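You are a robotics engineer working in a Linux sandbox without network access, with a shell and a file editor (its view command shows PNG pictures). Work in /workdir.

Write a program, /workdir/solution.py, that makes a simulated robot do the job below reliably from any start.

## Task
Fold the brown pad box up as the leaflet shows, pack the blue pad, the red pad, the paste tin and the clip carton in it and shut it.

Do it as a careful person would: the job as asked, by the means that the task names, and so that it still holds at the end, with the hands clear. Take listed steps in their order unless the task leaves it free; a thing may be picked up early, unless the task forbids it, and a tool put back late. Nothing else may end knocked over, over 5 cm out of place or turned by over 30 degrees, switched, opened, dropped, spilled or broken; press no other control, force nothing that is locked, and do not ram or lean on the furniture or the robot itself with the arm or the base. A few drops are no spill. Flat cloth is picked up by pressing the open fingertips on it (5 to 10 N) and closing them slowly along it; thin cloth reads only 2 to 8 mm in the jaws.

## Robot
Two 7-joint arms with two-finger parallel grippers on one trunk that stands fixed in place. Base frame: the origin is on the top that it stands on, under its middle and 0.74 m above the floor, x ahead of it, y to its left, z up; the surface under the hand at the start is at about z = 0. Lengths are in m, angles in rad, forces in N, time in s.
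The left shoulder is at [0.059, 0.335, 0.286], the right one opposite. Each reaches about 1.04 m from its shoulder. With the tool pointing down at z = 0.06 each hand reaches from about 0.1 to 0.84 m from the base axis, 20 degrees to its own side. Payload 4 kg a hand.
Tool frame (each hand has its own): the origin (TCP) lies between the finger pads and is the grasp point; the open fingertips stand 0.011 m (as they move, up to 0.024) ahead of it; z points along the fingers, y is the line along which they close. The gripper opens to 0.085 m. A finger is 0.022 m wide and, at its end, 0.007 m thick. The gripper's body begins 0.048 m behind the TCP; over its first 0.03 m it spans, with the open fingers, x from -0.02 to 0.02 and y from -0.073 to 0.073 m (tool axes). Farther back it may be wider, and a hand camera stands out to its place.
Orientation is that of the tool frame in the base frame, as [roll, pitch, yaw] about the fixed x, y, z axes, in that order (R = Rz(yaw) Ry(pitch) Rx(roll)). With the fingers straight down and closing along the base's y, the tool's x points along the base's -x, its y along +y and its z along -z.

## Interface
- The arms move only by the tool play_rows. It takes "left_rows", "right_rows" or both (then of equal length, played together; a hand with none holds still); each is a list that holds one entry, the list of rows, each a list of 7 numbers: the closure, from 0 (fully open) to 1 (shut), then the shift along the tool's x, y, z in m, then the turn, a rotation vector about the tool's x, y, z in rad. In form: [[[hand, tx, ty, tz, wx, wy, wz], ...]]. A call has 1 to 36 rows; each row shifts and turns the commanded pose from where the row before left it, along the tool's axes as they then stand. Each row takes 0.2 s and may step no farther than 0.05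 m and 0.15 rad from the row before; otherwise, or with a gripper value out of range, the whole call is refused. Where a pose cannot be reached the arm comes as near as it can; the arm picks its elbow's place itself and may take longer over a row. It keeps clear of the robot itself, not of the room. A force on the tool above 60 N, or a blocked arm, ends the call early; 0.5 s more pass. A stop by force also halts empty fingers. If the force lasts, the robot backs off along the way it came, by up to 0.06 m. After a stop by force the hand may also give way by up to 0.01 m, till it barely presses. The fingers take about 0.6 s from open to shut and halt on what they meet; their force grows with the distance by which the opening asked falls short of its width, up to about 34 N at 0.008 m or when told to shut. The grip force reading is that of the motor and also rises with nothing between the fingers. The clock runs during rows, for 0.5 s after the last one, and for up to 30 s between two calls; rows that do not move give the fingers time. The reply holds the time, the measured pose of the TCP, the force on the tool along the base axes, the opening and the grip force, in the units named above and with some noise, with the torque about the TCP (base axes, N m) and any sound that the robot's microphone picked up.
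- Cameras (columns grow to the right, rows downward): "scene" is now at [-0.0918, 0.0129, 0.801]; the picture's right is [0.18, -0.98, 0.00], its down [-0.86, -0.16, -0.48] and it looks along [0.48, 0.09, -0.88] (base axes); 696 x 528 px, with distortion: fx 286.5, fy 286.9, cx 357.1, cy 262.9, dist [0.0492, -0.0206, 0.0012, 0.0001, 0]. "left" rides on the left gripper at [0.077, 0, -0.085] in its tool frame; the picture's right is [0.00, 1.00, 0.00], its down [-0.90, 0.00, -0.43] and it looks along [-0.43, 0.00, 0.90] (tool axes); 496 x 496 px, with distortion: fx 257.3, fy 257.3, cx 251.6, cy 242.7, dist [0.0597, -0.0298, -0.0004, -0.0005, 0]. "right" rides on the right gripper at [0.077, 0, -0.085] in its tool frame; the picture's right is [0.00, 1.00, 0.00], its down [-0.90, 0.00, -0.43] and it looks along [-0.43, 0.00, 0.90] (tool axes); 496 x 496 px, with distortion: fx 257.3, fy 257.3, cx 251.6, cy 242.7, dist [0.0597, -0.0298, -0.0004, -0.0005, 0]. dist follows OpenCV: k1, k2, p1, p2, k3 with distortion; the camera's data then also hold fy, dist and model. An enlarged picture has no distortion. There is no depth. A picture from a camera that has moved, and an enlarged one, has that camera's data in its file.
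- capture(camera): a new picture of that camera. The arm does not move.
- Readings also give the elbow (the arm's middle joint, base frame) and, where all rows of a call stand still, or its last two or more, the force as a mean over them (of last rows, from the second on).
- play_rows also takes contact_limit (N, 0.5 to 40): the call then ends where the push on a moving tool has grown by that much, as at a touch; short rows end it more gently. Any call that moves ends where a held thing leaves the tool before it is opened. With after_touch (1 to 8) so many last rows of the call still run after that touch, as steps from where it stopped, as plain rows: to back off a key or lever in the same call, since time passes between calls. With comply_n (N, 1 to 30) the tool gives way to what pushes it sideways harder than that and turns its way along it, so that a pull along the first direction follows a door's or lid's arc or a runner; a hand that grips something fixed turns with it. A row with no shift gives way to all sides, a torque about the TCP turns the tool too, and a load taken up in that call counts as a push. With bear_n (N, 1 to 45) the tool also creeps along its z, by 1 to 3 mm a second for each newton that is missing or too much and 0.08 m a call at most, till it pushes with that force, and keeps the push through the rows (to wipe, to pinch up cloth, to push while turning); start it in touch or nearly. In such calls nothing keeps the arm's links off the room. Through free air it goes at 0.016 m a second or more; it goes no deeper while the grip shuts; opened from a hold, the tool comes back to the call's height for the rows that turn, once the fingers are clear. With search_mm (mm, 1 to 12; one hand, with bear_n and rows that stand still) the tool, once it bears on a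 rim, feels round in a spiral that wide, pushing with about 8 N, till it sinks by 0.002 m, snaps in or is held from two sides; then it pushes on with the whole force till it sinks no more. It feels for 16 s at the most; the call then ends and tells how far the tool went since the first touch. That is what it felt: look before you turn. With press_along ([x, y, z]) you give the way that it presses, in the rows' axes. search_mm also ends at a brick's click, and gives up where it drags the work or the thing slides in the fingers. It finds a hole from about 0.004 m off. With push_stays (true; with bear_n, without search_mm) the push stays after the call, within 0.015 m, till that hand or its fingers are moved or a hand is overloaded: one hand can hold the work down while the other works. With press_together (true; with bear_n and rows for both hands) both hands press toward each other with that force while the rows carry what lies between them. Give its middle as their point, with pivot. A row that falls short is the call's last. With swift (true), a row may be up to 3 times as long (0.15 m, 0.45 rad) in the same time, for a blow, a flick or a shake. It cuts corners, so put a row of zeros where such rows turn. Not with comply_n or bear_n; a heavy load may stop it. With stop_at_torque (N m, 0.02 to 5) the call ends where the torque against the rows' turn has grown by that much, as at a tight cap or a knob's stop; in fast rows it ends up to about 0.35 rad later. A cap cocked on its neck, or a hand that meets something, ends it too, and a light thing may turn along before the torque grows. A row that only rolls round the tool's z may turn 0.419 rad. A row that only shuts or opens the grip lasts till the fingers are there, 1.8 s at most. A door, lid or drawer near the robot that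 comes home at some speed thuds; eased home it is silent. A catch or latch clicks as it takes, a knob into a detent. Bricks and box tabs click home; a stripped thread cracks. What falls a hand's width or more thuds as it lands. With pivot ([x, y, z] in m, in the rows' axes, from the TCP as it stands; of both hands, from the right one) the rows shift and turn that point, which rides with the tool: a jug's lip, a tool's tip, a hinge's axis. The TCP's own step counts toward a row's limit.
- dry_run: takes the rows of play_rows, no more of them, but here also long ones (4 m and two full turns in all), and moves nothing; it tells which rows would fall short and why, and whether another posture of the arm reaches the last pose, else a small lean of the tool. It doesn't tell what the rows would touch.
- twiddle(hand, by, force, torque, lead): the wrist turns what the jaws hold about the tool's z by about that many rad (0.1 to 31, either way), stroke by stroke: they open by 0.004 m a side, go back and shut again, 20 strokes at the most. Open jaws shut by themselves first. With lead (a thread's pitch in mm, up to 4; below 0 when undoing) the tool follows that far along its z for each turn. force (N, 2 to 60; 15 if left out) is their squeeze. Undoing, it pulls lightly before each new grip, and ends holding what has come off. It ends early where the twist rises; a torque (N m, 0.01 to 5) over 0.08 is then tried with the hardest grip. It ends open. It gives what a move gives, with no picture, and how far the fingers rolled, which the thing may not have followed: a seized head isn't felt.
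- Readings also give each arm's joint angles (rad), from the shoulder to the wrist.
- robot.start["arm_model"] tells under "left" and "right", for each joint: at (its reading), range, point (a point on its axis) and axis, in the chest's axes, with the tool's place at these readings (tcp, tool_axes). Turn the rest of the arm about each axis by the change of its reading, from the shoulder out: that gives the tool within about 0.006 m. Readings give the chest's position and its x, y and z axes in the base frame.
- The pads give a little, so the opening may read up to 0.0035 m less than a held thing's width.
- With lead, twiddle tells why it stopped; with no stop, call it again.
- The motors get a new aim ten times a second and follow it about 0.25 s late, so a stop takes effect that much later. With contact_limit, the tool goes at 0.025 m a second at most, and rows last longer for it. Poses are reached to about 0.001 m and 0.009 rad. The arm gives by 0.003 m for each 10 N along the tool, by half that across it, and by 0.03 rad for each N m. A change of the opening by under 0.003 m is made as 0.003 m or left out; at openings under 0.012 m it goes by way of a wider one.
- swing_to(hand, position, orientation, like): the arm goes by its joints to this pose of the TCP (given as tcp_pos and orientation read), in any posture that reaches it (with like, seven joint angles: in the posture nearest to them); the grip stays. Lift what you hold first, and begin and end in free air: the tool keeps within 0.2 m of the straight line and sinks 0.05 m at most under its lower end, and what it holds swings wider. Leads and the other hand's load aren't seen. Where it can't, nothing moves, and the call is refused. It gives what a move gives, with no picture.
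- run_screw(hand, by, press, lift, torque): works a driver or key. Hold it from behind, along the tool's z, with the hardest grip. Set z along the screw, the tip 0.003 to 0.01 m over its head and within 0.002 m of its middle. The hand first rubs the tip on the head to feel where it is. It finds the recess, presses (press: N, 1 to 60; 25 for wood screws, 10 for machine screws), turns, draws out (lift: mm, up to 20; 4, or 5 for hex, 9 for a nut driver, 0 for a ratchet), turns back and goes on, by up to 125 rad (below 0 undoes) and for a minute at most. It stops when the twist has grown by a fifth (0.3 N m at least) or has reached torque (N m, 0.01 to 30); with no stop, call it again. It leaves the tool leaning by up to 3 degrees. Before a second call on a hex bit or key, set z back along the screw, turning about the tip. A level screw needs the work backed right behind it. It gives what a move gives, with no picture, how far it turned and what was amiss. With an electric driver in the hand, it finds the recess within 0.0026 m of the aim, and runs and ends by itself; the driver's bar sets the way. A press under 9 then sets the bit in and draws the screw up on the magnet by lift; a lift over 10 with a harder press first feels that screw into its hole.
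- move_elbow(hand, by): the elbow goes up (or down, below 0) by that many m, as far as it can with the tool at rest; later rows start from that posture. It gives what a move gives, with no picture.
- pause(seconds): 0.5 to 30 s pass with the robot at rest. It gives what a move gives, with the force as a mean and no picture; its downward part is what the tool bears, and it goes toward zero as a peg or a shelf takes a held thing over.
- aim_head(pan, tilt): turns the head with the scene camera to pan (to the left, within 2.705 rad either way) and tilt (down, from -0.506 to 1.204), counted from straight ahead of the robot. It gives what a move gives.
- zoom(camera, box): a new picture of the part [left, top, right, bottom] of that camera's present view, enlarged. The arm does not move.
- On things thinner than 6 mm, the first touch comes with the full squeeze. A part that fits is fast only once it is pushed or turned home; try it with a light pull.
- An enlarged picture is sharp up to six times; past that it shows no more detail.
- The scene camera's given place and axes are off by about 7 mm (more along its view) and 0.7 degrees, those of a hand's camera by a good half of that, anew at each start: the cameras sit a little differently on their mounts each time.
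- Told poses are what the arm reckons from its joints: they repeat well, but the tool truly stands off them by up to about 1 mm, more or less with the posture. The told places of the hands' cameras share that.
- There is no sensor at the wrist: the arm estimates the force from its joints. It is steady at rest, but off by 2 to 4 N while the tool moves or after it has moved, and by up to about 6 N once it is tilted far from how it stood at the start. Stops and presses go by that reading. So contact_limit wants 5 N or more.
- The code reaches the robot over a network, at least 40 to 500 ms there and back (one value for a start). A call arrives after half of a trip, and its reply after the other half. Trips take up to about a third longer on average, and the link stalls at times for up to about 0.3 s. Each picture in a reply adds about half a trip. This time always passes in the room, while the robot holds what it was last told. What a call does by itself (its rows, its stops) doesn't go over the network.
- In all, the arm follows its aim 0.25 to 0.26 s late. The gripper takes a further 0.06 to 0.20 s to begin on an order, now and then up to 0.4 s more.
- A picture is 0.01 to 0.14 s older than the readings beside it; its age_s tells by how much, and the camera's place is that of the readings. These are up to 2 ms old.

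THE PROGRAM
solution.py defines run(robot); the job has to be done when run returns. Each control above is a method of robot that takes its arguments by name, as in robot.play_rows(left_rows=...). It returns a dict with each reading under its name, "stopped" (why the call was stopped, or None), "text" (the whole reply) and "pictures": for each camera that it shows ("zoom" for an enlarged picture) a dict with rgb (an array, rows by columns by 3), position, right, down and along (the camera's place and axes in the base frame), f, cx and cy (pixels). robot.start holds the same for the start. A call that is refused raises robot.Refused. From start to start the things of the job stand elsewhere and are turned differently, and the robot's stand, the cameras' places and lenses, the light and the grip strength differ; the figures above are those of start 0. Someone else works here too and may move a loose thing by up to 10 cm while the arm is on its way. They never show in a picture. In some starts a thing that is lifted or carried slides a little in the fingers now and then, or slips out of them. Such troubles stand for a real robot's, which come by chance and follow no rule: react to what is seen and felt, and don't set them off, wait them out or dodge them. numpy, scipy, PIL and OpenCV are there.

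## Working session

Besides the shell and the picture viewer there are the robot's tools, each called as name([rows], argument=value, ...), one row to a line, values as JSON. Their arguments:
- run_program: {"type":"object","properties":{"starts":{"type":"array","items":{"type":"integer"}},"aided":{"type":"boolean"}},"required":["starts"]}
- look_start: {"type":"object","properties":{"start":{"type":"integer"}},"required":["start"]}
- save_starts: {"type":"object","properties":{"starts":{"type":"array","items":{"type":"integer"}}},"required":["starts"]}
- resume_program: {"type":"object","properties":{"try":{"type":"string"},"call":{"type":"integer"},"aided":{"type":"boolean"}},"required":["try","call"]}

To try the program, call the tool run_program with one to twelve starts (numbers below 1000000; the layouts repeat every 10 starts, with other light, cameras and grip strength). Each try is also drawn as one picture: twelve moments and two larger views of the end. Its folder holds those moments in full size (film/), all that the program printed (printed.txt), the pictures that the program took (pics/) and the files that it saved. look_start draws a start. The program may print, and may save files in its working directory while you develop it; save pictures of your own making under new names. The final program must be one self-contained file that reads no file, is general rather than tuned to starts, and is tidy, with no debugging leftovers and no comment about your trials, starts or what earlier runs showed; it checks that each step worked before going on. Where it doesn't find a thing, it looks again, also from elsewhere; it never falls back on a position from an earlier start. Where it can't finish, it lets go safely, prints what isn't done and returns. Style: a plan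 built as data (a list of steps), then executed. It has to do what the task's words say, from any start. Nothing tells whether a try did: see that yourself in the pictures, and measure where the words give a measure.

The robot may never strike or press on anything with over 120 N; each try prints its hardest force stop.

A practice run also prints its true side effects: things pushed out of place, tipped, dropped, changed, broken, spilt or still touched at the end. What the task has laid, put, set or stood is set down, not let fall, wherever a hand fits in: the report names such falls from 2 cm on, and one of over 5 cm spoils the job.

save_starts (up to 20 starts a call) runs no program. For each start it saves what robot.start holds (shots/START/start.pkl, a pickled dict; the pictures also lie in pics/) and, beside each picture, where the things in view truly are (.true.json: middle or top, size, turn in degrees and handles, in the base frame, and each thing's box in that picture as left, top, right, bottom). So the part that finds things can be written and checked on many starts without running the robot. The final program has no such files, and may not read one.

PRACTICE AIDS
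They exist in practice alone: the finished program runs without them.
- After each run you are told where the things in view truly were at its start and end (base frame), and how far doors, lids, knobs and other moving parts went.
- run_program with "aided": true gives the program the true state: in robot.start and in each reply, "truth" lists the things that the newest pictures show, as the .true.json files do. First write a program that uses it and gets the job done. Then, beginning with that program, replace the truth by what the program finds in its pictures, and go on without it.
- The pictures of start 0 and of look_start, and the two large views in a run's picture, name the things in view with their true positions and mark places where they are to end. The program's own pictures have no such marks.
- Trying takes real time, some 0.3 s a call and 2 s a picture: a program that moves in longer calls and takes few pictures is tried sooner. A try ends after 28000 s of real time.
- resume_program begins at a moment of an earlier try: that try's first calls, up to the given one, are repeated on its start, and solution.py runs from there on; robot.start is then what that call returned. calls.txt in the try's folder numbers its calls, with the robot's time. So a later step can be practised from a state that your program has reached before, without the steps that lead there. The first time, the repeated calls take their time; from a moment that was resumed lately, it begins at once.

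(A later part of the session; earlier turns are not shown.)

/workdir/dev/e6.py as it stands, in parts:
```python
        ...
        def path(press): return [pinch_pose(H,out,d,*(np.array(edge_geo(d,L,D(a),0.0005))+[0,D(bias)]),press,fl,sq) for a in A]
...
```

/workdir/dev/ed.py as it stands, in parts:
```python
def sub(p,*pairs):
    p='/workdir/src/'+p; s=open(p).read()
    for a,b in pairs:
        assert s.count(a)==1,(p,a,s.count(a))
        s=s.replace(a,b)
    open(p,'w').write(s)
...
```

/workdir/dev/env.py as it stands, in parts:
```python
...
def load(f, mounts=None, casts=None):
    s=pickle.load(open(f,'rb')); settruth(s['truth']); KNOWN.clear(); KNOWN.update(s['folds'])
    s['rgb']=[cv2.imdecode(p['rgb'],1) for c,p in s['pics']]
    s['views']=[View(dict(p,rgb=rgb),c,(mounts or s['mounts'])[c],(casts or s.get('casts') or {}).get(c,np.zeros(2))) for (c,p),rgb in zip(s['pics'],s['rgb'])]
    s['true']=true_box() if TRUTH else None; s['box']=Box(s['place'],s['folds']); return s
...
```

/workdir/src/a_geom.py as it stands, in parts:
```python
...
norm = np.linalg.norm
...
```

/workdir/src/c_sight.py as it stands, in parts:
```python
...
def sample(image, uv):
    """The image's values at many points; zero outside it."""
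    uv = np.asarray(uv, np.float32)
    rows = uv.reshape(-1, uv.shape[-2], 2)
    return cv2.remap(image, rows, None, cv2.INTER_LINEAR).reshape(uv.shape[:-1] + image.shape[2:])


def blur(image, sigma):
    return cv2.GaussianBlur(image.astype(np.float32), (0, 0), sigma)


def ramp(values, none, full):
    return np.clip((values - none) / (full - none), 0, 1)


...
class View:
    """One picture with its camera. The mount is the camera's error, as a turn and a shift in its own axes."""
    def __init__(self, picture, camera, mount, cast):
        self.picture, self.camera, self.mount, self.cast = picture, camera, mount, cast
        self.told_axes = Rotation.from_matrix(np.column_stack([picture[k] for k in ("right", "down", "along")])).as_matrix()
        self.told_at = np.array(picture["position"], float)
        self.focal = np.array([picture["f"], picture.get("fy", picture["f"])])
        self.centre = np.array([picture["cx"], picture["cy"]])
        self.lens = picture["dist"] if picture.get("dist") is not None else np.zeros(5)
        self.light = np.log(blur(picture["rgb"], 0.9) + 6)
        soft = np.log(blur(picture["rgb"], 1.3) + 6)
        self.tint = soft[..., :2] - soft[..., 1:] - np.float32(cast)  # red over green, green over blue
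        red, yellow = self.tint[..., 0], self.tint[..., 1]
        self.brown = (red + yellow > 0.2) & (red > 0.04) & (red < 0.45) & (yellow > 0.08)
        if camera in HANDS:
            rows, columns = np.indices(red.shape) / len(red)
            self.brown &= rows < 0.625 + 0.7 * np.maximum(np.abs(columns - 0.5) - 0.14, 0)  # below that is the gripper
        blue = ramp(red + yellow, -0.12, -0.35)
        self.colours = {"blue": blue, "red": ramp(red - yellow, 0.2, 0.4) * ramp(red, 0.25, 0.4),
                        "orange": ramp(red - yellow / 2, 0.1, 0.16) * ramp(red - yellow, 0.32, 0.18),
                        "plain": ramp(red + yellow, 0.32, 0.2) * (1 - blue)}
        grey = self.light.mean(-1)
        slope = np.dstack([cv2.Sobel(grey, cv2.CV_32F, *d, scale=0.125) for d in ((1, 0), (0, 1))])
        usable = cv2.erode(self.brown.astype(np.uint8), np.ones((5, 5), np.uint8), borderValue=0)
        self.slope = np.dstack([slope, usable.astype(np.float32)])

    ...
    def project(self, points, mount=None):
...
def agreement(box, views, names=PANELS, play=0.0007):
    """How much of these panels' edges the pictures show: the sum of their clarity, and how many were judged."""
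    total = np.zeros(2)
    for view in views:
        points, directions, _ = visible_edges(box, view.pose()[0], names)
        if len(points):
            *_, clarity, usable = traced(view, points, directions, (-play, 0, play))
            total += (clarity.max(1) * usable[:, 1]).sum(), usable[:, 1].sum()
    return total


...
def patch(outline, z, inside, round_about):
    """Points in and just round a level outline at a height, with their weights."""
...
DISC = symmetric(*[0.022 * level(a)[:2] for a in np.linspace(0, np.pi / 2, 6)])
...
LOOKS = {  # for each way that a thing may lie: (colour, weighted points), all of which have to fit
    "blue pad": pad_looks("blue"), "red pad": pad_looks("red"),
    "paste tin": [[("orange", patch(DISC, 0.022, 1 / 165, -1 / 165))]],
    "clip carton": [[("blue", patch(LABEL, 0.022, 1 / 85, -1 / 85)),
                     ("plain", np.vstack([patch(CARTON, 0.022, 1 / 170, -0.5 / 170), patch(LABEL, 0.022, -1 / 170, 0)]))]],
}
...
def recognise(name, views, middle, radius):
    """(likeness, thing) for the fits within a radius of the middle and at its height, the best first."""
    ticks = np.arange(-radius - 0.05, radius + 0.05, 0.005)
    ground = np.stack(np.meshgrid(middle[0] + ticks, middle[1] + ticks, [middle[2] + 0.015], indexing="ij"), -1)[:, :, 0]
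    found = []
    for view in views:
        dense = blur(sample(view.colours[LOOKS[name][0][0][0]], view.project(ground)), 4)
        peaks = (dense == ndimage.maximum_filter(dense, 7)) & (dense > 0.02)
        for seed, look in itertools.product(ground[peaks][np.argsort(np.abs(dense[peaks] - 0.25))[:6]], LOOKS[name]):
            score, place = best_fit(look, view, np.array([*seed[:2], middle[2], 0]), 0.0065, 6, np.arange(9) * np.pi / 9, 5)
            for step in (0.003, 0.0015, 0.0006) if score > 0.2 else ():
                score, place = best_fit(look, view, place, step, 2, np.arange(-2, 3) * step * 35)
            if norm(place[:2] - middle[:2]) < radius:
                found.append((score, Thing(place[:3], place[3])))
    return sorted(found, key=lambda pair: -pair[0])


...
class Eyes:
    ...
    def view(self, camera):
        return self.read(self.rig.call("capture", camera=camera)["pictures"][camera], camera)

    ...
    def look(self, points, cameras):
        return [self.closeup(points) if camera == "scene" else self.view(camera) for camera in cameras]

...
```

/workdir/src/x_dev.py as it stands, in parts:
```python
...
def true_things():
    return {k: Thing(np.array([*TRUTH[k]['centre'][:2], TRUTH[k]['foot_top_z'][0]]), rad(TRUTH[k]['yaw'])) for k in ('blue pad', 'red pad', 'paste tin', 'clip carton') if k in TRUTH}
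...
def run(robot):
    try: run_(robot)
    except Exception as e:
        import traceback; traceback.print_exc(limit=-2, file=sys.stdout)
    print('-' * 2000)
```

```bash
cd /workdir; cat src/c_rig.py; cat src/x_dev.py; cat src/m1.py src/mk.sh src/final.sh; cat dev/env.py; cat dev/sum.sh dev/log.sh; cat /tmp/x2.py
```

```text
# ---------------------------------------------------------------- moving the arms

POSTURES = np.array([[-2.95, -0.5, -1.8, 0.6, -2.95, -1.95, -2.95], [2.95, 1.5, 1.8, 2.48, 2.95, 1.95, 2.95]])
TUCKED = np.array([0, -0.3, 0, 2.25, 0, 1.19, 0])
RAISED = np.array([0, 0.15, 0, 1.65, 0, 1.34, 0])


class Rig:
    """The robot, with the poses that its hands were last told to take."""

    def __init__(self, robot):
        self.robot = robot
        self.reading = robot.start
        chest = np.array(robot.start["chest position"])
        self.arms = {hand: Arm(robot.start["arm_model"][hand], chest) for hand in HANDS}
        self.aim = {hand: self.measured(hand) for hand in HANDS}
        self.random = np.random.default_rng(0)
        self.bench = None

    def call(self, control, **arguments):
        reply = getattr(self.robot, control)(**arguments)
        if "left_tcp_pos" in reply:
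            self.reading = reply
        return reply

    def measured(self, hand):
        axes = Rotation.from_euler("xyz", self.reading[hand + "_orientation"]).as_matrix()
        opening = float(np.clip(self.reading[hand + "_gripper_width"], 0, FULL_OPENING))
        return Pose(np.array(self.reading[hand + "_tcp_pos"], float), axes, opening * (opening > 0.002))

    def settle(self, hand):
        """Go on from where the hand has come to stand."""
        self.aim[hand] = self.measured(hand)._replace(opening=self.aim[hand].opening)
        return self.aim[hand]

    def force(self, hand):
        return np.array(self.reading[hand + "_contact_force"], float)

    def joints(self, hand):
        return np.array(self.reading[hand + "_joint angles"], float)

    def body(self, hand):
        return self.arms[hand].spheres(self.joints(hand), self.aim[hand].opening)

    def shape(self):
        """Spheres round the whole robot but its head."""
        posts = MAST[:-1] + [arm.column for arm in self.arms.values()]
        parts = [(np.linspace(a, b, 24)[:22], np.full(22, r)) for a, b, r in posts] + [self.body(hand) for hand in HANDS]
        return np.vstack([centres for centres, _ in parts]), np.concatenate([radii for _, radii in parts]) + 0.012

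    def lag(self, hand):
        """How far the hand stands from where it was sent."""
        return self.measured(hand).at - self.aim[hand].at

    @staticmethod
    def between(start, poses, step):
        """The poses with others put in, so that each is one row from the one before."""
        path = []
        for pose in poses:
            spin = Rotation.from_matrix(start.axes.T @ pose.axes).as_rotvec()
            count = max(1, int(np.ceil(max(norm(pose.at - start.at) / step, norm(spin) / 0.14))))
            for f in np.arange(1, count + 1) / count:
                path.append(Pose(start.at + (pose.at - start.at) * f,
                                 start.axes @ Rotation.from_rotvec(spin * f).as_matrix(),
                                 start.opening + (pose.opening - start.opening) * f))
            start = pose
        return path

    @staticmethod
    def rows(start, path):
        return [[[closure(b.opening), *map(float, (b.at - a.at) @ a.axes),
                  *map(float, Rotation.from_matrix(a.axes.T @ b.axes).as_rotvec())]
                 for a, b in zip([start] + path, path)]]

    def play(self, poses, step=0.04, carrying=False, **options):
        """Take each hand through its poses; tells whether that ran to its end.

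        Card that slides out of half-open fingers also stops the robot, which matters only when carrying."""
        paths = {hand: self.between(self.aim[hand], list(poses[hand]), step) for hand in poses}
        length = max(map(len, paths.values()))
        paths = {hand: path + path[-1:] * (length - len(path)) for hand, path in paths.items()}
        reply = self.call("play_rows", **{hand + "_rows": self.rows(self.aim[hand], path[:36]) for hand, path in paths.items()}, **options)
        stopped = reply["stopped"] or ""
        row = re.search(r"row (\d+)", stopped)
        played = int(row[1]) if row else min(length, 36)
        self.aim.update({hand: path[played - 1] for hand, path in paths.items()})
        if stopped:
            aims = dict(self.aim)
            for hand in HANDS:
                self.settle(hand)
            if carrying or "held thing" not in stopped:
                return False
            self.play({hand: [aims[hand]] for hand in HANDS if hand in paths or norm(aims[hand].at - self.aim[hand].at) > 0.002}, 0.008)
        return played == length or self.play({hand: path[played:] for hand, path in paths.items()}, step, carrying, **options)

    def move(self, hand, *poses, **options):
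        return self.play({hand: poses}, **options)

    def shift(self, hand, by, **options):
        return self.move(hand, self.aim[hand]._replace(at=self.aim[hand].at + by), **options)

    def grip(self, hand, opening):
        if abs(opening - self.aim[hand].opening) > 0.001:
            self.move(hand, self.aim[hand]._replace(opening=opening))

    def reaches(self, poses):
        """Whether each arm can follow its poses from the posture that it has."""
        reply = self.robot.dry_run(**{hand + "_rows": self.rows(self.aim[hand], list(poses[hand])) for hand in poses})
        return "fall short" not in reply["text"]

    def rise(self, *hands):
        for hand in hands + hands[:-1]:
            pose = hovering(self.aim[hand])
            if pose.at[2] > self.aim[hand].at[2] + 0.005:
                self.move(hand, pose)
                if norm(self.lag(hand)) > 0.004:
                    self.settle(hand)

    def clearance(self, hand, joints, obstacles):
        """The room round an arm that travels through these postures."""
        arm, other = self.arms[hand], self.arms[OTHER[hand]]
        centres, radii = arm.spheres(joints, self.aim[hand].opening)
        n = len(HAND_RADII)
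        folded = norm(centres[..., :n, None, :] - centres[..., None, n:n + 5:2, :], axis=-1).min(-1) - radii[:n] - LINK_RADII[0]
        return np.min([to_capsules(centres, radii, MAST + [other.column]), arm.fence(centres),
                       to_capsules(centres[..., :n, :], radii[:n], [arm.column]), folded.min(-1),
                       norm(centres[..., n - 1, :2] - arm.shoulder[:2], axis=-1) - 0.11,
                       gap(centres, radii, *self.body(OTHER[hand])) - 0.012, (centres[..., 2] - radii).min(-1) - 0.05,
                       gap(centres[..., :n, :], radii[:n], obstacles[obstacles[:, 2] > 0.045], 0.005),
                       self.bench.room(centres, radii)], 0)

    def route(self, hand, goal, obstacles):
        """Postures to pass through on a clear way to the goal, or None."""
        start = self.joints(hand)
        at_start, at_goal = self.clearance(hand, np.array([start, goal]), obstacles)

        def clear(a, b):
            a, b = np.broadcast_arrays(np.atleast_2d(a), b)
            good = np.arange(len(a))
            for samples in (3, 22):
                joints = a[good, None] + (b - a)[good, None] * np.linspace(0, 1, samples + 1)[1:, None]
                wanted = np.minimum(at_start + 0.04 * np.abs(joints - start).max(-1), at_goal + 0.04 * np.abs(joints - goal).max(-1))
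                if len(good):
                    good = good[(self.clearance(hand, joints, obstacles) > np.minimum(wanted, 0.025) - 0.005).all(1)]
            return good

        if at_goal < -0.004:
            return None
        trees = [[[start]], [[goal]]]  # the ways found so far from each end
        for growth in range(24):
            near, far = (np.array([branch[-1] for branch in tree]) for tree in trees)
            lengths = norm(near[:, None] - far, axis=-1)
            lengths *= self.random.uniform(1, 2, lengths.shape)
            i, j = np.unravel_index(np.argsort(lengths, None)[:200], lengths.shape)
            joined = [trees[0][i[n]] + trees[1][j[n]][::-1] for n in clear(near[i], far[j])]
            if joined:
                rest, route = min(joined, key=lambda way: norm(np.diff(way, axis=0), axis=1).sum()), []
                while len(rest) > 1:
                    rest = rest[1 + max(clear(rest[0], np.array(rest[1:])), default=0):]
                    route.append(rest[0])
                return route
            for tree, tips in zip(trees, (near, far)):
                vias = self.scatter(start, goal, 0.2 + 0.1 * (growth % 6))
                parents = (norm(vias[:, None] - tips, axis=-1) * self.random.uniform(1, 1.5, (len(vias), len(tips)))).argmin(1)
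                vias += (tips[parents] - vias) * self.random.uniform(-0.5, 0.9, (len(vias), 1)).clip(0)
                tree += [tree[parents[n]] + [vias[n]] for n in clear(tips[parents], vias)]
        return None

    def scatter(self, start, goal, spread, count=150):
        """Postures between two others, more or less drawn in."""
        vias = start + (goal - start) * self.random.uniform(0, 1, (count, 7))
        drawn = np.array([TUCKED, RAISED])[self.random.integers(2, size=count)]
        flipped = np.abs(vias[:, 4]) > 1.6
        drawn[flipped, 4:6] = np.column_stack([2.9 * np.sign(vias[:, 4]), -drawn[:, 5]])[flipped]
        vias[:, 1:6] += (drawn - vias)[:, 1:6] * self.random.uniform(0, 1, (count, 1))
        return np.clip(vias + self.random.normal(0, spread, vias.shape) * [1, 0.5, 1, 0.5, 1, 1, 1], *POSTURES)

    def swing(self, hand, goal, pose=None, halvings=3):
        """Go straight by the joints, in hops short enough for swing_to to take the same way; tells whether it did."""
        arm, start = self.arms[hand], self.joints(hand)
        tcp, axes, points, _ = arm.forward(np.linspace(start, goal, 12))
        direct = (to_segment(tcp, tcp[0], tcp[-1] + 1e-6).max() < 0.1 and tcp[:, 2].min() > tcp[[0, -1], 2].min() - 0.03
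                  and np.abs(goal - start)[:6].max() < 1.3)
        if direct or not halvings:
            end = pose or Pose(tcp[-1], axes[-1], 0)
            try:
                reply = self.call("swing_to", hand=hand, position=end.at.tolist(), like=goal.tolist(),
                                  orientation=Rotation.from_matrix(end.axes).as_euler("xyz").tolist())
            except self.robot.Refused:
                print('    room', self.clearance(hand, np.array([start, goal]), np.zeros((0, 3))), start, goal)  #D
                if halvings < 3:
                    return False
            else:
                end = self.measured(hand) if reply["stopped"] else end
                self.aim[hand] = end._replace(opening=self.aim[hand].opening)
                return not reply["stopped"] and norm(self.reading[hand + "_elbow"] - points[-1, 3]) < 0.04
        return self.swing(hand, (start + goal) / 2, None, halvings - 1) and self.swing(hand, goal, pose, halvings - 1)

    def make_room(self, hand, obstacles):
        """Ease a hand away from whatever it stands close to."""
        joints = self.joints(hand) + self.random.normal(0, 0.06, (200, 7))
        room = self.clearance(hand, np.vstack([joints, self.joints(hand)]), obstacles)
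        tcp, axes, _, _ = self.arms[hand].forward(joints)
        room[:-1] -= np.maximum(self.aim[hand].at[2] - tcp[:, 2], 0)
        if room[-1] < 0.008 and room.argmax() < len(joints):
            self.move(hand, Pose(tcp[room.argmax()], axes[room.argmax()], self.aim[hand].opening))

    def travel(self, hand, joints, obstacles, pose=None):
        """Bring an arm through free air to a posture, which is that of the pose if one is given."""
        self.rise(hand)
        if pose and np.abs(joints - self.joints(hand)).max() < 0.03:
            return self.move(hand, pose._replace(opening=self.aim[hand].opening))
        for _ in range(3):
            route = self.route(hand, joints, obstacles)
            if route is None:
                return False
            if all(self.swing(hand, via) for via in route[:-1]) and self.swing(hand, joints, pose):
                return True
            self.make_room(hand, obstacles)
        return False

    def stand_aside(self, hand, centres, obstacles, room=0.08):
        """Take an arm the shortest way to where it is well clear of these points."""
        arm, now = self.arms[hand], self.joints(hand)
        self.rise(hand)
        if gap(*self.body(hand), centres, 0.05) > room:
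            return True
        joints = np.array([[pan, *shape[1:6], roll] for pan in np.linspace(-2.9, 2.9, 21) for shape in (TUCKED, RAISED)
                           for roll in np.clip(now[6] + np.array([-1.5, 0, 1.5]), -2.9, 2.9)])
        cost = (np.abs(joints - now) @ [1, 0.5, 0.3, 0.3, 0.2, 0.2, 0.2] + tightness(self.clearance(hand, joints, obstacles) - 0.01)
                + 60 * np.maximum(room - gap(*arm.spheres(joints, self.aim[hand].opening), centres, 0.05), 0))
        return any(self.travel(hand, joints[n], obstacles) for n in np.argsort(cost)[:9:2] if np.isfinite(cost[n]))

    def take_places(self, wanted, obstacles):
        """Bring each hand over the start of its way, in an order that keeps them apart; an idle arm stands aside."""
        self.rise(*HANDS)
        swept = {way.hand: way.centres.reshape(-1, 3) for way in wanted}
        for hand in set(HANDS) - set(swept):
            self.stand_aside(hand, swept[OTHER[hand]], obstacles)
        waiting = {way.hand: way for way in wanted}
        for attempt in range(4):
            for hand in [*waiting, *waiting][:2 * len(waiting) - 1]:
                if hand in waiting and self.travel(hand, waiting[hand].joints, obstacles, waiting[hand].start):
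                    del waiting[hand]
            if not waiting:
                return self.play({way.hand: [way.start] for way in wanted})
            way = list(waiting.values())[attempt % len(waiting)]
            passage = self.arms[way.hand].spheres(np.linspace(self.joints(way.hand), way.joints, 8), 0.0)[0]
            self.stand_aside(OTHER[way.hand], passage.reshape(-1, 3), obstacles, 0.1 + 0.05 * attempt)
            waiting = {way.hand: way, **{other.hand: other for other in wanted}}
        return False

    def bear(self, hand, push, idle=None):
        """Lower a hand that stands on or just over the work till it presses with about that force."""
        depth = 0.004 + push / 5000 if idle is None else 0.002
        idle = self.force(hand)[2] if idle is None else idle
        for _ in range(5):
            self.shift(hand, -UP * depth, step=0.004)
            missing = push - (self.force(hand)[2] - idle)
            if missing < 0.12 * push:
                return True
            depth = min(missing / 2600, 0.006)
        return False


np.set_printoptions(precision=3, suppress=True, linewidth=170)
import time, sys
NAMES = {'front': 'front wall', 'rim': 'wall top', 'inner': 'inner wall', 'back': 'back wall', 'lid': 'lid', 'tuck': 'lid flap'}
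for a_, b_ in (('left', 'right'), ('right', 'left')):
    NAMES.update({a_ + ' side': b_ + ' side', a_ + ' front ear': b_ + ' front ear', a_ + ' back ear': b_ + ' back ear', a_ + ' wing': b_ + ' lid wing'})
TRUTH = {}
KNOWN = {}
MUTE = set()
class Spy:
    def __init__(s, robot):
        s._r = robot; s.Refused = robot.Refused; s.start = dict(robot.start); s.calls = 0; s.t = robot.start['t']
        if 'arm_model' not in s.start: s.start['arm_model'] = MODEL; s.start['chest position'] = [0, 0, 0.2858]
        s.note(s.start)
    def note(s, r):
        for t in r.get('truth', []) or []: TRUTH[t['name'].replace('brown pad box ', '')] = t
        if r.get('stopped'): print('   STOP', r['stopped'])
        if 't' in r: s.t = r['t']
        for l in r.get('text', '').split('\n'):
            if l and not l.startswith(('t:', 'left_', 'right_', 'chest', 'head', 'every row', 'stopped in', 'stops so far')) and 'fall short' not in l and 'joints allow' not in l and l != 'taken' and 'of its own' not in l: print('    >>', l[:150])
        return r
    def __getattr__(s, k):
        f = getattr(s._r, k)
        def g(**kw):
            s.calls += 1
            try: r = s.note(f(**kw))
            except s.Refused as e: print('   refused', k, e); raise
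            if k == 'swing_to':
                d = np.abs(np.array(r[kw['hand'] + '_joint angles']) - kw['like']).max()
                if d > 0.15: print('   swing off like by %.2f' % d, np.array(r[kw['hand'] + '_joint angles']), np.array(kw['like']))
            if k == 'pause' and 0: pass
            if k == 'dry_run' and 'fall short' in r['text']: print('   dry', r['text'][:260])
            return r
        return g
def true_box():
    t = TRUTH['brown pad box']; a = rad(t['yaw'] - 90)
    if 'left side' in TRUTH and 'right side' in TRUTH:
        l, r = np.array(TRUTH['right side']['pivot']), np.array(TRUTH['left side']['pivot'])
        b = np.arctan2(l[1] - r[1], l[0] - r[0]) - np.pi / 2
        if abs(wrap(2 * (b - a))) < rad(3): a = b
    return Box([*t['centre'][:2], a], dict(KNOWN, **{k: TRUTH[n]['now'] for k, n in NAMES.items() if n in TRUTH}))
def true_things():
    return {k: Thing(np.array([*TRUTH[k]['centre'][:2], TRUTH[k]['foot_top_z'][0]]), rad(TRUTH[k]['yaw'])) for k in ('blue pad', 'red pad', 'paste tin', 'clip carton') if k in TRUTH}
SHORT = {'front': 'F', 'rim': 'R', 'inner': 'I', 'back': 'B', 'lid': 'L', 'tuck': 'T', 'left side': 'lS', 'right side': 'rS', 'left front ear': 'lfe', 'right front ear': 'rfe', 'left back ear': 'lbe', 'right back ear': 'rbe', 'left wing': 'lW', 'right wing': 'rW'}
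JOB = []
def fs(b): return ' '.join('%s%.0f' % (s, b.folds[k]) for k, s in SHORT.items() if abs(b.folds[k]) > 1 and k not in MUTE)
def show(rig, hand, what):
    b = true_box() if TRUTH else JOB[0].box; R = b.frame()[0]
    print('  %-7s' % what, fs(b) if TRUTH or what in ('REST', 'END') else '', '| lag', np.round(rig.lag(hand) @ R * 1e3).astype(int), 'F', np.round(rig.force(hand) @ R).astype(int),
          'w%.0f' % (rig.measured(hand).opening * 1e3), '| %.3f %.3f %.0f' % (*b.place[:2], np.rad2deg(b.place[2])), '#%d %.0fs' % (rig.robot.calls, rig.robot.t))
def err(b, t):
    d = t.local(b.at(0, 0)); return np.array([d[0] * 1e3, d[1] * 1e3, np.rad2deg(wrap(b.place[2] - t.place[2]))]).round(1)
def check(job, best, views, loose=(), fits=(), scores=()):
    c = clearness(best, views); e = err(best, true_box()) if TRUTH else np.zeros(3); KNOWN.update(best.folds)
    if loose or c < 0.6 or norm(e[:2]) > 2 or abs(e[2]) > 0.8 or apart(best.place, job.box.place) > 0.012:
        print('   SEE %.2f' % c, 'err', e, 'moved %.3f' % apart(best.place, job.box.place), *['| %s %.0f' % ([round(f.folds[k]) for k in loose], s) for f, s in zip(fits, scores) if loose and s > max(scores) - 30], '#%d' % job.rig.robot.calls)
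def check_thing(job, name, views, found, middle, radius):
    note(job, views, 'thing', (name, middle, radius))
    t = true_things().get(name)
    print('   THING', name[:4], 'r%.2f' % radius, ['%.2f' % a for a, _ in found[:3]], *([((found[0][1].at - t.at) * 1e3).round(0), '%.0f' % np.rad2deg(wrap(2 * (found[0][1].heading - t.heading)) / 2)] if t and found else [found[0][1].at] if found else []), '#%d' % job.rig.robot.calls)

def true_board():
    c = np.array([TRUTH[k]['centre'] for k in ('blue pad', 'red pad', 'paste tin', 'clip carton')]); d = c[0] - c[-1]
    l = np.abs((GROUND - c.mean(0)) @ turn(UP, np.arctan2(d[1], d[0])))
    return (l[..., 1] < 0.075) & (l[..., 0] < 0.17)
import pickle
def keep(name, obj):
    pickle.dump(obj, open(name + '.pkl', 'wb'))
def snap(rig, tag, box=None, cams=('scene', 'left', 'right')):
    pics = {}
    for c in cams:
        if c == 'scene' and box is not None: r = rig.call('zoom', camera=c, box=box); pics[c] = r['pictures']['zoom']
        else: r = rig.call('capture', camera=c); pics[c] = r['pictures'][c]
    keep('snap_%03d_%s' % (rig.robot.calls, tag), dict(pics=pics, truth=dict(TRUTH), reading={k: v for k, v in rig.reading.items() if k not in ('pictures', 'truth', 'text')}, model=rig.robot.start['arm_model']))
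    return pics
def proj(pic, P):
    P = np.asarray(P, float) - pic['position']; z = P @ pic['along']
    return np.stack([pic['f'] * (P @ pic['right']) / z + pic['cx'], pic['f'] * (P @ pic['down']) / z + pic['cy']], -1)

def state_of(job):
    return dict(things={k: t and (t.at.tolist(), float(t.heading)) for k, t in job.things.items()}, packed={k: (t.at.tolist(), float(t.heading)) for k, t in job.packed.items()},
                places=[p.tolist() for p in job.places.values()], bench=job.rig.bench and (job.rig.bench.wood, job.rig.bench.things, job.rig.bench.board))
def note(job, views, tag, judged):
    import copy
    rig = job.rig
    pics = [(v.camera, dict(v.picture, rgb=cv2.imencode('.png', v.picture['rgb'])[1])) for v in views]
    keep('snap_%04d_%s' % (rig.robot.calls, tag), dict(pics=pics, truth=copy.deepcopy(TRUTH), judged=judged, place=job.box.place, folds=job.box.folds, body=rig.shape(), step=getattr(job, 'doing', None),
         mounts=copy.deepcopy(job.eyes.mounts), casts=dict(job.eyes.casts), firm=dict(job.firm), state=state_of(job), reading={k: v for k, v in rig.reading.items() if k not in ('pictures', 'truth', 'text')}))

def resumed(robot, blob):
    import base64, zlib
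    s = pickle.loads(zlib.decompress(base64.b64decode(blob))); st = s['state']
    robot = Spy(robot); job = Job(robot); JOB.append(job); robot.calls = s['call']
    job.box = Box(s['place'], s['folds']); KNOWN.update(s['folds']); job.firm = s['firm']; job.rig.bench = Bench(*st['bench'])
    job.eyes.mounts, job.eyes.casts = s['mounts'], s['casts']
    job.things = {k: Thing(np.array(a), h) for k, (a, h) in st['things'].items()}; job.packed = {k: Thing(np.array(a), h) for k, (a, h) in st['packed'].items()}
    job.places = dict(zip([x for _, x in PLAN], map(np.array, st['places']))); job.place = job.box.place
    job.eyes.scene = job.eyes.view('scene')
    return job
def go_on(job, first, last=17):
    for k, (name, step) in enumerate(PLAN):
        if first <= k <= last:
            print('==', k, name, '#%d' % job.rig.robot.calls); job.doing = k
            job.do(step)
        if k <= last: MUTE.update(p for p in getattr(step, 'result', ()) if 'wing' in p or k == 8)
        if k == 8 <= last: MUTE.update(('left back ear', 'right back ear'))
    job.leave()
    job.look(); MUTE.clear(); show(job.rig, 'left', 'END')
def run(robot):
    try: run_(robot)
    except Exception as e:
        import traceback; traceback.print_exc(limit=-2, file=sys.stdout)
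    print('-' * 2000)
def run_(robot):
    job = Job(Spy(robot)); JOB.append(job)
    job.prepare()
    go_on(job, 0)
cd /workdir/src; cat a_geom.py b_arm.py c_rig.py c_sight.py d_strokes.py ../dev/model.py x_dev.py e_job.py $1.py > ../solution.py; python3 -m py_compile ../solution.py; date
cd /workdir/src; cat a_geom.py b_arm.py c_rig.py c_sight.py d_strokes.py e_job.py f_run.py | grep -v '#D$' > ../solution.py; python3 -m py_compile ../solution.py; wc -l ../solution.py; date
import sys,time,pickle,glob,json; sys.path.insert(0,'/workdir/dev')
import fake, vis, numpy as np
exec(''.join(open('/workdir/src/'+f).read() for f in ('a_geom.py','b_arm.py','c_rig.py','c_sight.py','d_strokes.py','../dev/model.py','x_dev.py','e_job.py')))
def settruth(T):
    TRUTH.clear()
    for t in (T.values() if isinstance(T,dict) else T): TRUTH[t['name'].replace('brown pad box ','')]=t
def overlay(view,rgb,box,k=2,names=PANELS):
    im=cv2.resize(np.clip((rgb/255.)**0.8*255,0,255).astype(np.uint8)[:,:,::-1],None,fx=k,fy=k,interpolation=cv2.INTER_CUBIC)
    P,D,_=visible_edges(box,view.pose()[0],names); uv,n,c,u=traced(view,P,D,[0])
    for q,cc,uu in zip(uv,c[:,0],u[:,0]):
        x,y=np.rint((q+0.5)*k-0.5).astype(int)
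        if 0<=x<im.shape[1]-1 and 0<=y<im.shape[0]-1: im[y:y+2,x:x+2]=(255,0,0) if not uu else (0,255,0) if cc>0.4 else (0,0,255)
    return im
def load(f, mounts=None, casts=None):
    s=pickle.load(open(f,'rb')); settruth(s['truth']); KNOWN.clear(); KNOWN.update(s['folds'])
    s['rgb']=[cv2.imdecode(p['rgb'],1) for c,p in s['pics']]
    s['views']=[View(dict(p,rgb=rgb),c,(mounts or s['mounts'])[c],(casts or s.get('casts') or {}).get(c,np.zeros(2))) for (c,p),rgb in zip(s['pics'],s['rgb'])]
    s['true']=true_box() if TRUTH else None; s['box']=Box(s['place'],s['folds']); return s
def sheet(ims,name='/tmp/a.png',cols=3,h=500):
    ims=[cv2.resize(i,(int(i.shape[1]*h/i.shape[0]),h),interpolation=cv2.INTER_AREA) for i in ims]
    w=max(i.shape[1] for i in ims); ims=[np.pad(i,((0,0),(0,w-i.shape[1]),(0,0))) for i in ims]
    while len(ims)%cols: ims.append(ims[0]*0)
    cv2.imwrite(name,np.vstack([np.hstack(ims[i:i+cols]) for i in range(0,len(ims),cols)]))

def calibrated(run):
    m={c:np.zeros(6) for c in ('scene',*HANDS)}
    s=load(sorted(glob.glob(f'/workdir/runs/{run}/snap_*calib.pkl'))[-1],m,{'x':0})
    b=align(s['true'],s['views'],(),(0.007,0.005,0.004,0.003,0.002,0.001,0.001),list(m))
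    casts={}
    for c in m:
        t=np.vstack([sample(v.tint,v.project(b.points()))[sample(np.uint8(v.brown),v.project(b.points()))>0] for v in s['views'] if v.camera==c])
        casts[c]=np.median(t,0)-CARD_TINT
    return m,casts
def job_of(s):
    """A job in the state of a snap, with a robot that does nothing."""
    class Rb:
        start=dict(s['reading'],arm_model=MODEL); Refused=Exception; calls=0; t=0
    Rb.start.setdefault('chest position',[0,0,0.2858])
    job=Job(Rb()); st=s['state']; job.box=Box(s['place'],s['folds']); job.firm=s['firm']; job.rig.bench=Bench(*st['bench'])
    job.things={k:Thing(np.array(a),h) for k,(a,h) in st['things'].items()}; job.packed={k:Thing(np.array(a),h) for k,(a,h) in st['packed'].items()}
    job.places=dict(zip([x for _,x in PLAN],map(np.array,st['places']))); job.place=job.box.place
    return job
# sum.sh RUN : troubles of each start
for d in /workdir/runs/$1_start*; do echo "## ${d##*/}"; awk '/^== /{k=$2} /AGAIN|STOP|refused|^  the |no tow|Traceback|Error|>>/{print "[" k "]" substr($0,1,100)}' $d/printed.txt | grep -v "held thing\|as was asked\|touch\|click" | sed 's/  */ /g; s/row [0-9]*/row/g; s/it found no way there; nothing moved//' | uniq -c | sed 's/^ *//' | head -${2:-14}; done
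# log.sh RUN FROM TO : steps FROM..TO of a run, shortened
grep -v '^-*$' /workdir/runs/$1/printed.txt | sed -n "/^== $2 /,/^== $3 /p" | sed 's/ lbe[0-9]* rbe[0-9]*//; s/; the commanded pose.*//; s/(the readings.*//; s/  */ /g' | cut -c1-${4:-170}
import sys; sys.path.insert(0,'/workdir/dev')
from env import *
ims=[]
for f in sorted(glob.glob('/workdir/runs/05[68]*/snap_*thing.pkl')):
    s=pickle.load(open(f,'rb'))
    if s['judged'][0]!='paste tin' or s['judged'][2]!=0.02 or f.split('/')[3] in locals().setdefault('seen',[]): continue
    seen.append(f.split('/')[3]); s=load(f); v=s['views'][-1]; t=true_things()['paste tin']
    P=patch(DISC,0.022,1,0)[:,:3]*[.8,.8,1]+t.at; T=sample(v.tint,v.project(P)); L=sample(v.light,v.project(P))
    print(f.split('/')[3],v.camera,'cast',v.cast,'tint',np.median(T,0),'rgb',np.exp(np.median(L,0)).round(),'orange %.2f'%sample(v.colours['orange'],v.project(P)).mean())
    if 'start33' in f or 'start35' in f: ims.append(s['rgb'][-1][:,:,::-1])
sheet(ims,cols=2,h=400)
```

```bash
cd /workdir; OMP_NUM_THREADS=1 python3 /tmp/x2.py; sh dev/log.sh 058_start33 15 16 | head -30
```

```text
056_start20 right cast [0.009 0.031] tint [0.458 0.426] rgb [168. 104.  65.] orange 1.00
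056_start21 right cast [0.015 0.033] tint [0.464 0.433] rgb [203. 125.  77.] orange 1.00
056_start22 right cast [0.013 0.052] tint [0.462 0.499] rgb [225. 138.  79.] orange 1.00
056_start25 left cast [0.045 0.023] tint [0.333 0.386] rgb [232. 155. 101.] orange 0.74
056_start27 left cast [-0.011 -0.018] tint [0.304 0.296] rgb [240. 175. 131.] orange 0.88
056_start29 right cast [-0.007 -0.023] tint [0.414 0.372] rgb [192. 127.  88.] orange 1.00
058_start33 left cast [ 0.002 -0.009] tint [0.164 0.351] rgb [260. 220. 153.] orange 0.00
058_start34 right cast [0.017 0.016] tint [0.401 0.35 ] rgb [190. 124.  85.] orange 1.00
058_start35 left cast [-0.014 -0.014] tint [0.404 0.416] rgb [244. 164. 108.] orange 1.00
058_start36 right cast [ 0.01  -0.017] tint [0.334 0.34 ] rgb [259. 179. 129.] orange 0.95
058_start38 right cast [0.037 0.02 ] tint [0.419 0.428] rgb [256. 161. 103.] orange 1.00
058_start47 left cast [-0.024 -0.008] tint [0.351 0.373] rgb [260. 183. 123.] orange 0.93
== 15 pack the paste tin #842
 THING past r0.15 ['0.12', '0.07', '0.07'] [-4. 16. -5.] -57 #845
 THING past r0.20 ['0.89', '0.17', '0.12'] [-5. -0. -5.] 39 #850
 THING past r0.03 ['0.90', '0.90', '0.17'] [-8. -1. 0.] -61 #851
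 left 0.4 [0.024 0.055]
 THING past r0.02 [] #856
 THING past r0.15 ['0.88', '0.06'] [-5. -1. -5.] -68 #862
 THING past r0.03 ['0.90', '0.90'] [-8. -1. 0.] -57 #863
 left 0.7 [0.024 0.055]
 THING past r0.02 [] #868
 THING past r0.15 ['0.88', '0.13', '0.11'] [-3. 0. -5.] -70 #874
 THING past r0.03 ['0.89', '0.89', '0.14'] [-8. -1. 0.] 51 #875
 left 0.7 [0.024 0.055]
 THING past r0.02 ['0.11'] [-3. 0. 0.] -57 #883
 THING past r0.15 ['0.87', '0.11', '0.11'] [-4. -1. -5.] -85 #889
 THING past r0.03 ['0.89', '0.88'] [-7. -2. 0.] -33 #890
 left 0.7 [0.024 0.055]
 THING past r0.02 [] #895
 THING past r0.15 ['0.88', '0.10', '0.07'] [-3. -0. -5.] 70 #901
 THING past r0.03 ['0.89', '0.89', '0.11'] [-8. -1. 0.] 49 #902
 left 0.7 [0.024 0.055]
 THING past r0.02 [] #907
 THING past r0.15 ['0.88', '0.10', '0.10'] [-6. -1. -5.] -77 #913
 THING past r0.03 ['0.89', '0.89'] [-6. -0. 0.] 69 #914
 left 0.7 [0.024 0.055]
 THING past r0.02 [] #919
 THING past r0.15 ['0.81', '0.18', '0.10'] [-6. -1. -5.] -82 #925
 THING past r0.03 ['0.80', '0.79'] [-8. -2. 0.] 62 #926
 left 0.9 [0.024 0.055]
 THING past r0.02 ['0.11'] [ -6. -11. 0.] -37 #934
```

View /tmp/a.png

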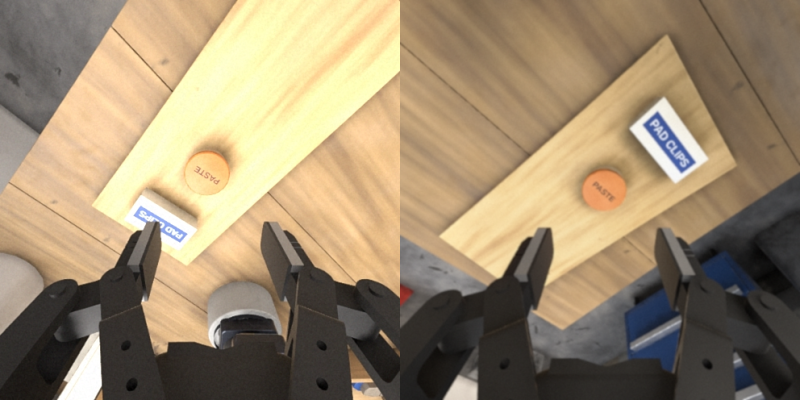

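```bash
cd /workdir; cat > /tmp/x3.py <<'EOF'
import sys; sys.path.insert(0,'/workdir/dev')
from env import *
seen=set()
for f in sorted(glob.glob('/workdir/runs/05[68]*/snap_*thing.pkl')):
    s=pickle.load(open(f,'rb')); run=f.split('/')[3]
    if s['judged'][0]!='paste tin' or s['judged'][2]!=0.02 or run in seen: continue
    seen.add(run); s=load(f); v=s['views'][-1]; t=true_things()['paste tin']
    P=patch(DISC,0.022,1,0)[:,:3]*[.8,.8,1]+t.at
    a=np.linspace(0,6.28,60); Q=t.at+0.04*np.column_stack([np.cos(a),np.sin(a),0*a])
    for nm,X in (('tin',P),('board',Q)):
        T=sample(v.tint,v.project(X)); L=sample(v.light,v.project(X))
        print(run[4:] if nm=='tin' else '',nm,np.percentile(T,[10,50,90],axis=0).T.round(2).tolist(),(np.exp(np.median(L,0))-6).round(),end=' | ')
    print()
EOF
OMP_NUM_THREADS=1 python3 /tmp/x3.py
```

```text
start20 tin [[0.43, 0.46, 0.49], [0.37, 0.43, 0.49]] [162.  98.  59.] |  board [[0.17, 0.18, 0.19], [0.33, 0.34, 0.36]] [154. 128.  86.] | 
start21 tin [[0.43, 0.46, 0.48], [0.38, 0.43, 0.49]] [197. 119.  71.] |  board [[0.17, 0.18, 0.19], [0.34, 0.35, 0.36]] [184. 152. 102.] | 
start22 tin [[0.43, 0.46, 0.48], [0.43, 0.5, 0.54]] [219. 132.  73.] |  board [[0.17, 0.18, 0.19], [0.34, 0.35, 0.36]] [209. 171. 112.] | 
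start25 tin [[0.31, 0.33, 0.4], [0.34, 0.39, 0.47]] [226. 149.  95.] |  board [[0.11, 0.14, 0.16], [0.3, 0.32, 0.33]] [220. 181. 128.] | 
start27 tin [[0.27, 0.3, 0.38], [0.26, 0.3, 0.38]] [234. 169. 125.] |  board [[0.12, 0.14, 0.17], [0.28, 0.3, 0.33]] [227. 197. 147.] | 
start29 tin [[0.38, 0.41, 0.43], [0.33, 0.37, 0.42]] [186. 121.  82.] |  board [[0.16, 0.17, 0.18], [0.32, 0.33, 0.34]] [173. 147. 106.] | 
start33 tin [[0.1, 0.16, 0.23], [0.31, 0.35, 0.44]] [254. 214. 147.] |  board [[-0.0, -0.0, 0.05], [0.22, 0.29, 0.33]] [254. 254. 190.] | 
start34 tin [[0.37, 0.4, 0.43], [0.3, 0.35, 0.4]] [184. 118.  79.] |  board [[0.17, 0.17, 0.18], [0.29, 0.31, 0.33]] [173. 143. 101.] | 
start35 tin [[0.38, 0.4, 0.42], [0.39, 0.42, 0.47]] [238. 158. 102.] |  board [[0.15, 0.17, 0.19], [0.31, 0.33, 0.34]] [228. 194. 140.] | 
start36 tin [[0.32, 0.33, 0.41], [0.29, 0.34, 0.41]] [253. 173. 123.] |  board [[0.14, 0.17, 0.18], [0.3, 0.32, 0.33]] [245. 204. 149.] | 
start38 tin [[0.39, 0.42, 0.43], [0.37, 0.43, 0.47]] [250. 155.  97.] |  board [[0.15, 0.16, 0.17], [0.29, 0.32, 0.34]] [234. 190. 134.] | 
start47 tin [[0.32, 0.35, 0.42], [0.32, 0.37, 0.45]] [254. 177. 117.] |  board [[0.11, 0.16, 0.17], [0.28, 0.29, 0.31]] [250. 218. 161.] | 
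```

```bash
cd /workdir/dev; cat ed.py; python3 - <<'EOF'
from ed import *
sub('c_sight.py',
('''                        "plain": ramp(red + yellow, 0.32, 0.2) * (1 - blue)}''',
 '''                        "glaring orange": ramp(soft[..., 0], 5.52, 5.54) * ramp(red, 0.04, 0.22) * ramp(red - yellow, 0.32, 0.18),
                        "plain": ramp(red + yellow, 0.32, 0.2) * (1 - blue)}'''),
('''    "paste tin": [[("orange", patch(DISC, 0.022, 1 / 165, -1 / 165))]],''',
 '''    "paste tin": [[("orange", patch(DISC, 0.022, 1 / 165, -1 / 165))], [("glaring orange", patch(DISC, 0.022, 1 / 150, -1 / 85))]],'''),
('''    for view in views:
        dense = blur(sample(view.colours[LOOKS[name][0][0][0]], view.project(ground)), 4)
''','''    for view, look in itertools.product(views, LOOKS[name]):
        dense = blur(sample(view.colours[look[0][0]], view.project(ground)), 4)
'''),
('''        for seed, look in itertools.product(ground[peaks][np.argsort(np.abs(dense[peaks] - 0.25))[:6]], LOOKS[name]):''',
 '''        for seed in ground[peaks][np.argsort(np.abs(dense[peaks] - 0.25))[:6]]:'''))
EOF
cat > /tmp/x4.py <<'EOF'
import sys; sys.path.insert(0,'/workdir/dev')
from env import *
seen=set(); res={}
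for f in sorted(glob.glob('/workdir/runs/05[68]*/snap_*thing.pkl')):
    s=pickle.load(open(f,'rb')); run=f.split('/')[3]; name,mid,r=s['judged']
    if r not in (0.02,0.025) or sum(k[:2]==(run,name) for k in seen)>=3 or name not in sys.argv[1:]: continue
    seen.add((run,name,f)); s=load(f); v=s['views'][-1]; t=true_things()[name]
    base=np.percentile(s['rgb'][-1][100:300,150:350,0],60); row=[]
    for level_ in (base,240,260,280,300,330):
        g=max(level_/base,1)
        w=View(dict(v.picture,rgb=np.clip(s['rgb'][-1]*g,0,255).astype(np.uint8)),v.camera,v.mount,v.cast)
        fo=recognise(name,[w],mid,r)
        row.append('%.2f/%2.0f'%(fo[0][0],norm((fo[0][1].at-t.at)[:2])*1e3) if fo else '   -   ')
    print(run[4:],name[:4],'%3d'%base,*row)
EOF
OMP_NUM_THREADS=1 python3 /tmp/x4.py "paste tin"
```

```text
def sub(p,*pairs):
    p='/workdir/src/'+p; s=open(p).read()
    for a,b in pairs:
        assert s.count(a)==1,(p,a,s.count(a))
        s=s.replace(a,b)
    open(p,'w').write(s)
def between(p,a,b,new):
    p='/workdir/src/'+p; s=open(p).read(); i=s.index(a); j=s.index(b,i) if b else len(s)
    open(p,'w').write(s[:i]+new+s[j:])
start20 past 160 0.91/ 1 0.91/ 1 0.91/ 1 0.73/ 2 0.73/ 2 0.80/ 1
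start20 past 132 0.91/ 2 0.75/ 5 0.63/ 1 0.40/ 5 0.35/ 6 0.13/12
start20 past  93 0.79/ 4 0.17/24 0.16/18 0.15/24 0.16/25    -   
start21 past 192 0.93/ 1 0.92/ 1 0.92/ 1 0.74/ 2 0.79/ 1 0.76/ 0
start21 past 159 0.91/ 1 0.91/ 1 0.91/ 3 0.92/ 2 0.89/ 3 0.85/ 0
start21 past 139 0.79/ 3 0.77/ 3 0.63/ 6 0.63/ 3 0.59/ 0 0.67/ 3
start22 past 216 0.95/ 2 0.95/ 2 0.85/ 2 0.78/ 2 0.51/ 4 0.51/ 2
start22 past 177 0.92/ 3 0.92/ 3 0.92/ 4 0.91/ 4 0.83/ 4 0.75/ 2
start22 past 153 0.79/ 5 0.78/ 2 0.70/ 7 0.66/ 4 0.69/ 3 0.76/ 3
start25 past 220 0.70/ 2 0.68/ 2 0.75/ 3 0.60/ 2 0.47/ 2    -   
start25 past 204 0.91/ 2 0.92/ 4 0.92/ 4 0.79/ 4 0.77/ 2 0.70/ 1
start25 past 135 0.78/ 2 0.73/ 5 0.68/ 5 0.57/ 3 0.49/ 5 0.52/ 3
start27 past 231 0.82/ 3 0.84/ 3 0.73/ 2 0.54/ 2 0.44/ 1 0.26/13
start27 past 211 0.91/ 5 0.91/ 4 0.91/ 5 0.74/ 2 0.73/ 2 0.53/ 3
start27 past 142 0.78/ 3 0.78/ 7 0.76/ 7 0.69/ 6 0.62/ 9 0.51/ 8
start29 past 173 0.93/ 3 0.93/ 3 0.69/ 1 0.69/ 1 0.60/ 0 0.37/ 8
start29 past 137 0.91/ 3 0.92/ 4 0.78/ 1 0.85/ 3 0.73/ 3 0.47/ 4
start29 past 136 0.80/ 6 0.65/ 5 0.65/ 3 0.64/ 3 0.59/ 4 0.57/ 5
start33 past 255 0.47/ 1 0.47/ 1 0.42/ 1    -    0.23/13 0.14/ 8
start33 past 255 0.33/ 6 0.33/ 6 0.34/ 8 0.19/10 0.15/12 0.10/21
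start33 past 254 0.75/ 1 0.75/ 1 0.79/ 2 0.65/ 1 0.40/ 8 0.19/14
start34 past 174 0.93/ 1 0.93/ 1 0.77/ 1 0.65/ 4 0.68/ 3 0.44/ 6
start34 past 136 0.90/ 1 0.94/ 1 0.82/ 2 0.71/ 2 0.64/ 2 0.61/ 2
start34 past 127 0.80/ 3 0.79/ 5 0.78/ 5 0.73/ 5 0.67/ 5 0.56/ 8
start35 past 227 0.95/ 3 0.95/ 3 0.67/ 2 0.77/ 2 0.81/ 1 0.41/ 2
start35 past 183 0.91/ 4 0.94/ 4 0.91/ 5 0.85/ 2 0.87/ 2 0.70/ 3
start35 past 114 0.77/ 6 0.60/ 2 0.52/ 9 0.45/12 0.41/15 0.23/15
start36 past 250 0.90/ 3 0.90/ 3 0.73/ 1 0.63/ 1 0.52/ 1 0.27/10
start36 past 201 0.91/ 3 0.91/ 3 0.85/ 5 0.72/ 5 0.59/ 6 0.50/ 4
start36 past 126 0.78/ 4 0.16/22 0.16/22    -    0.15/21 0.15/20
start38 past 236 0.95/ 1 0.95/ 1 0.71/ 2 0.79/ 2 0.75/ 1 0.45/ 1
start38 past 158 0.93/ 2 0.94/ 3 0.86/ 3 0.80/ 1 0.81/ 1 0.64/ 1
start38 past 114 0.80/ 2 0.80/ 2 0.63/ 1 0.63/ 1 0.61/ 2 0.40/ 2
start47 past 253 0.87/ 2 0.87/ 2 0.75/ 1 0.73/ 1 0.58/ 1 0.35/ 9
start47 past 236 0.90/ 4 0.90/ 4 0.90/ 4 0.91/ 4 0.77/ 0 0.76/ 1
start47 past 136 0.78/ 2 0.78/ 3 0.71/ 5 0.62/ 4 0.53/ 4 0.51/ 4
```

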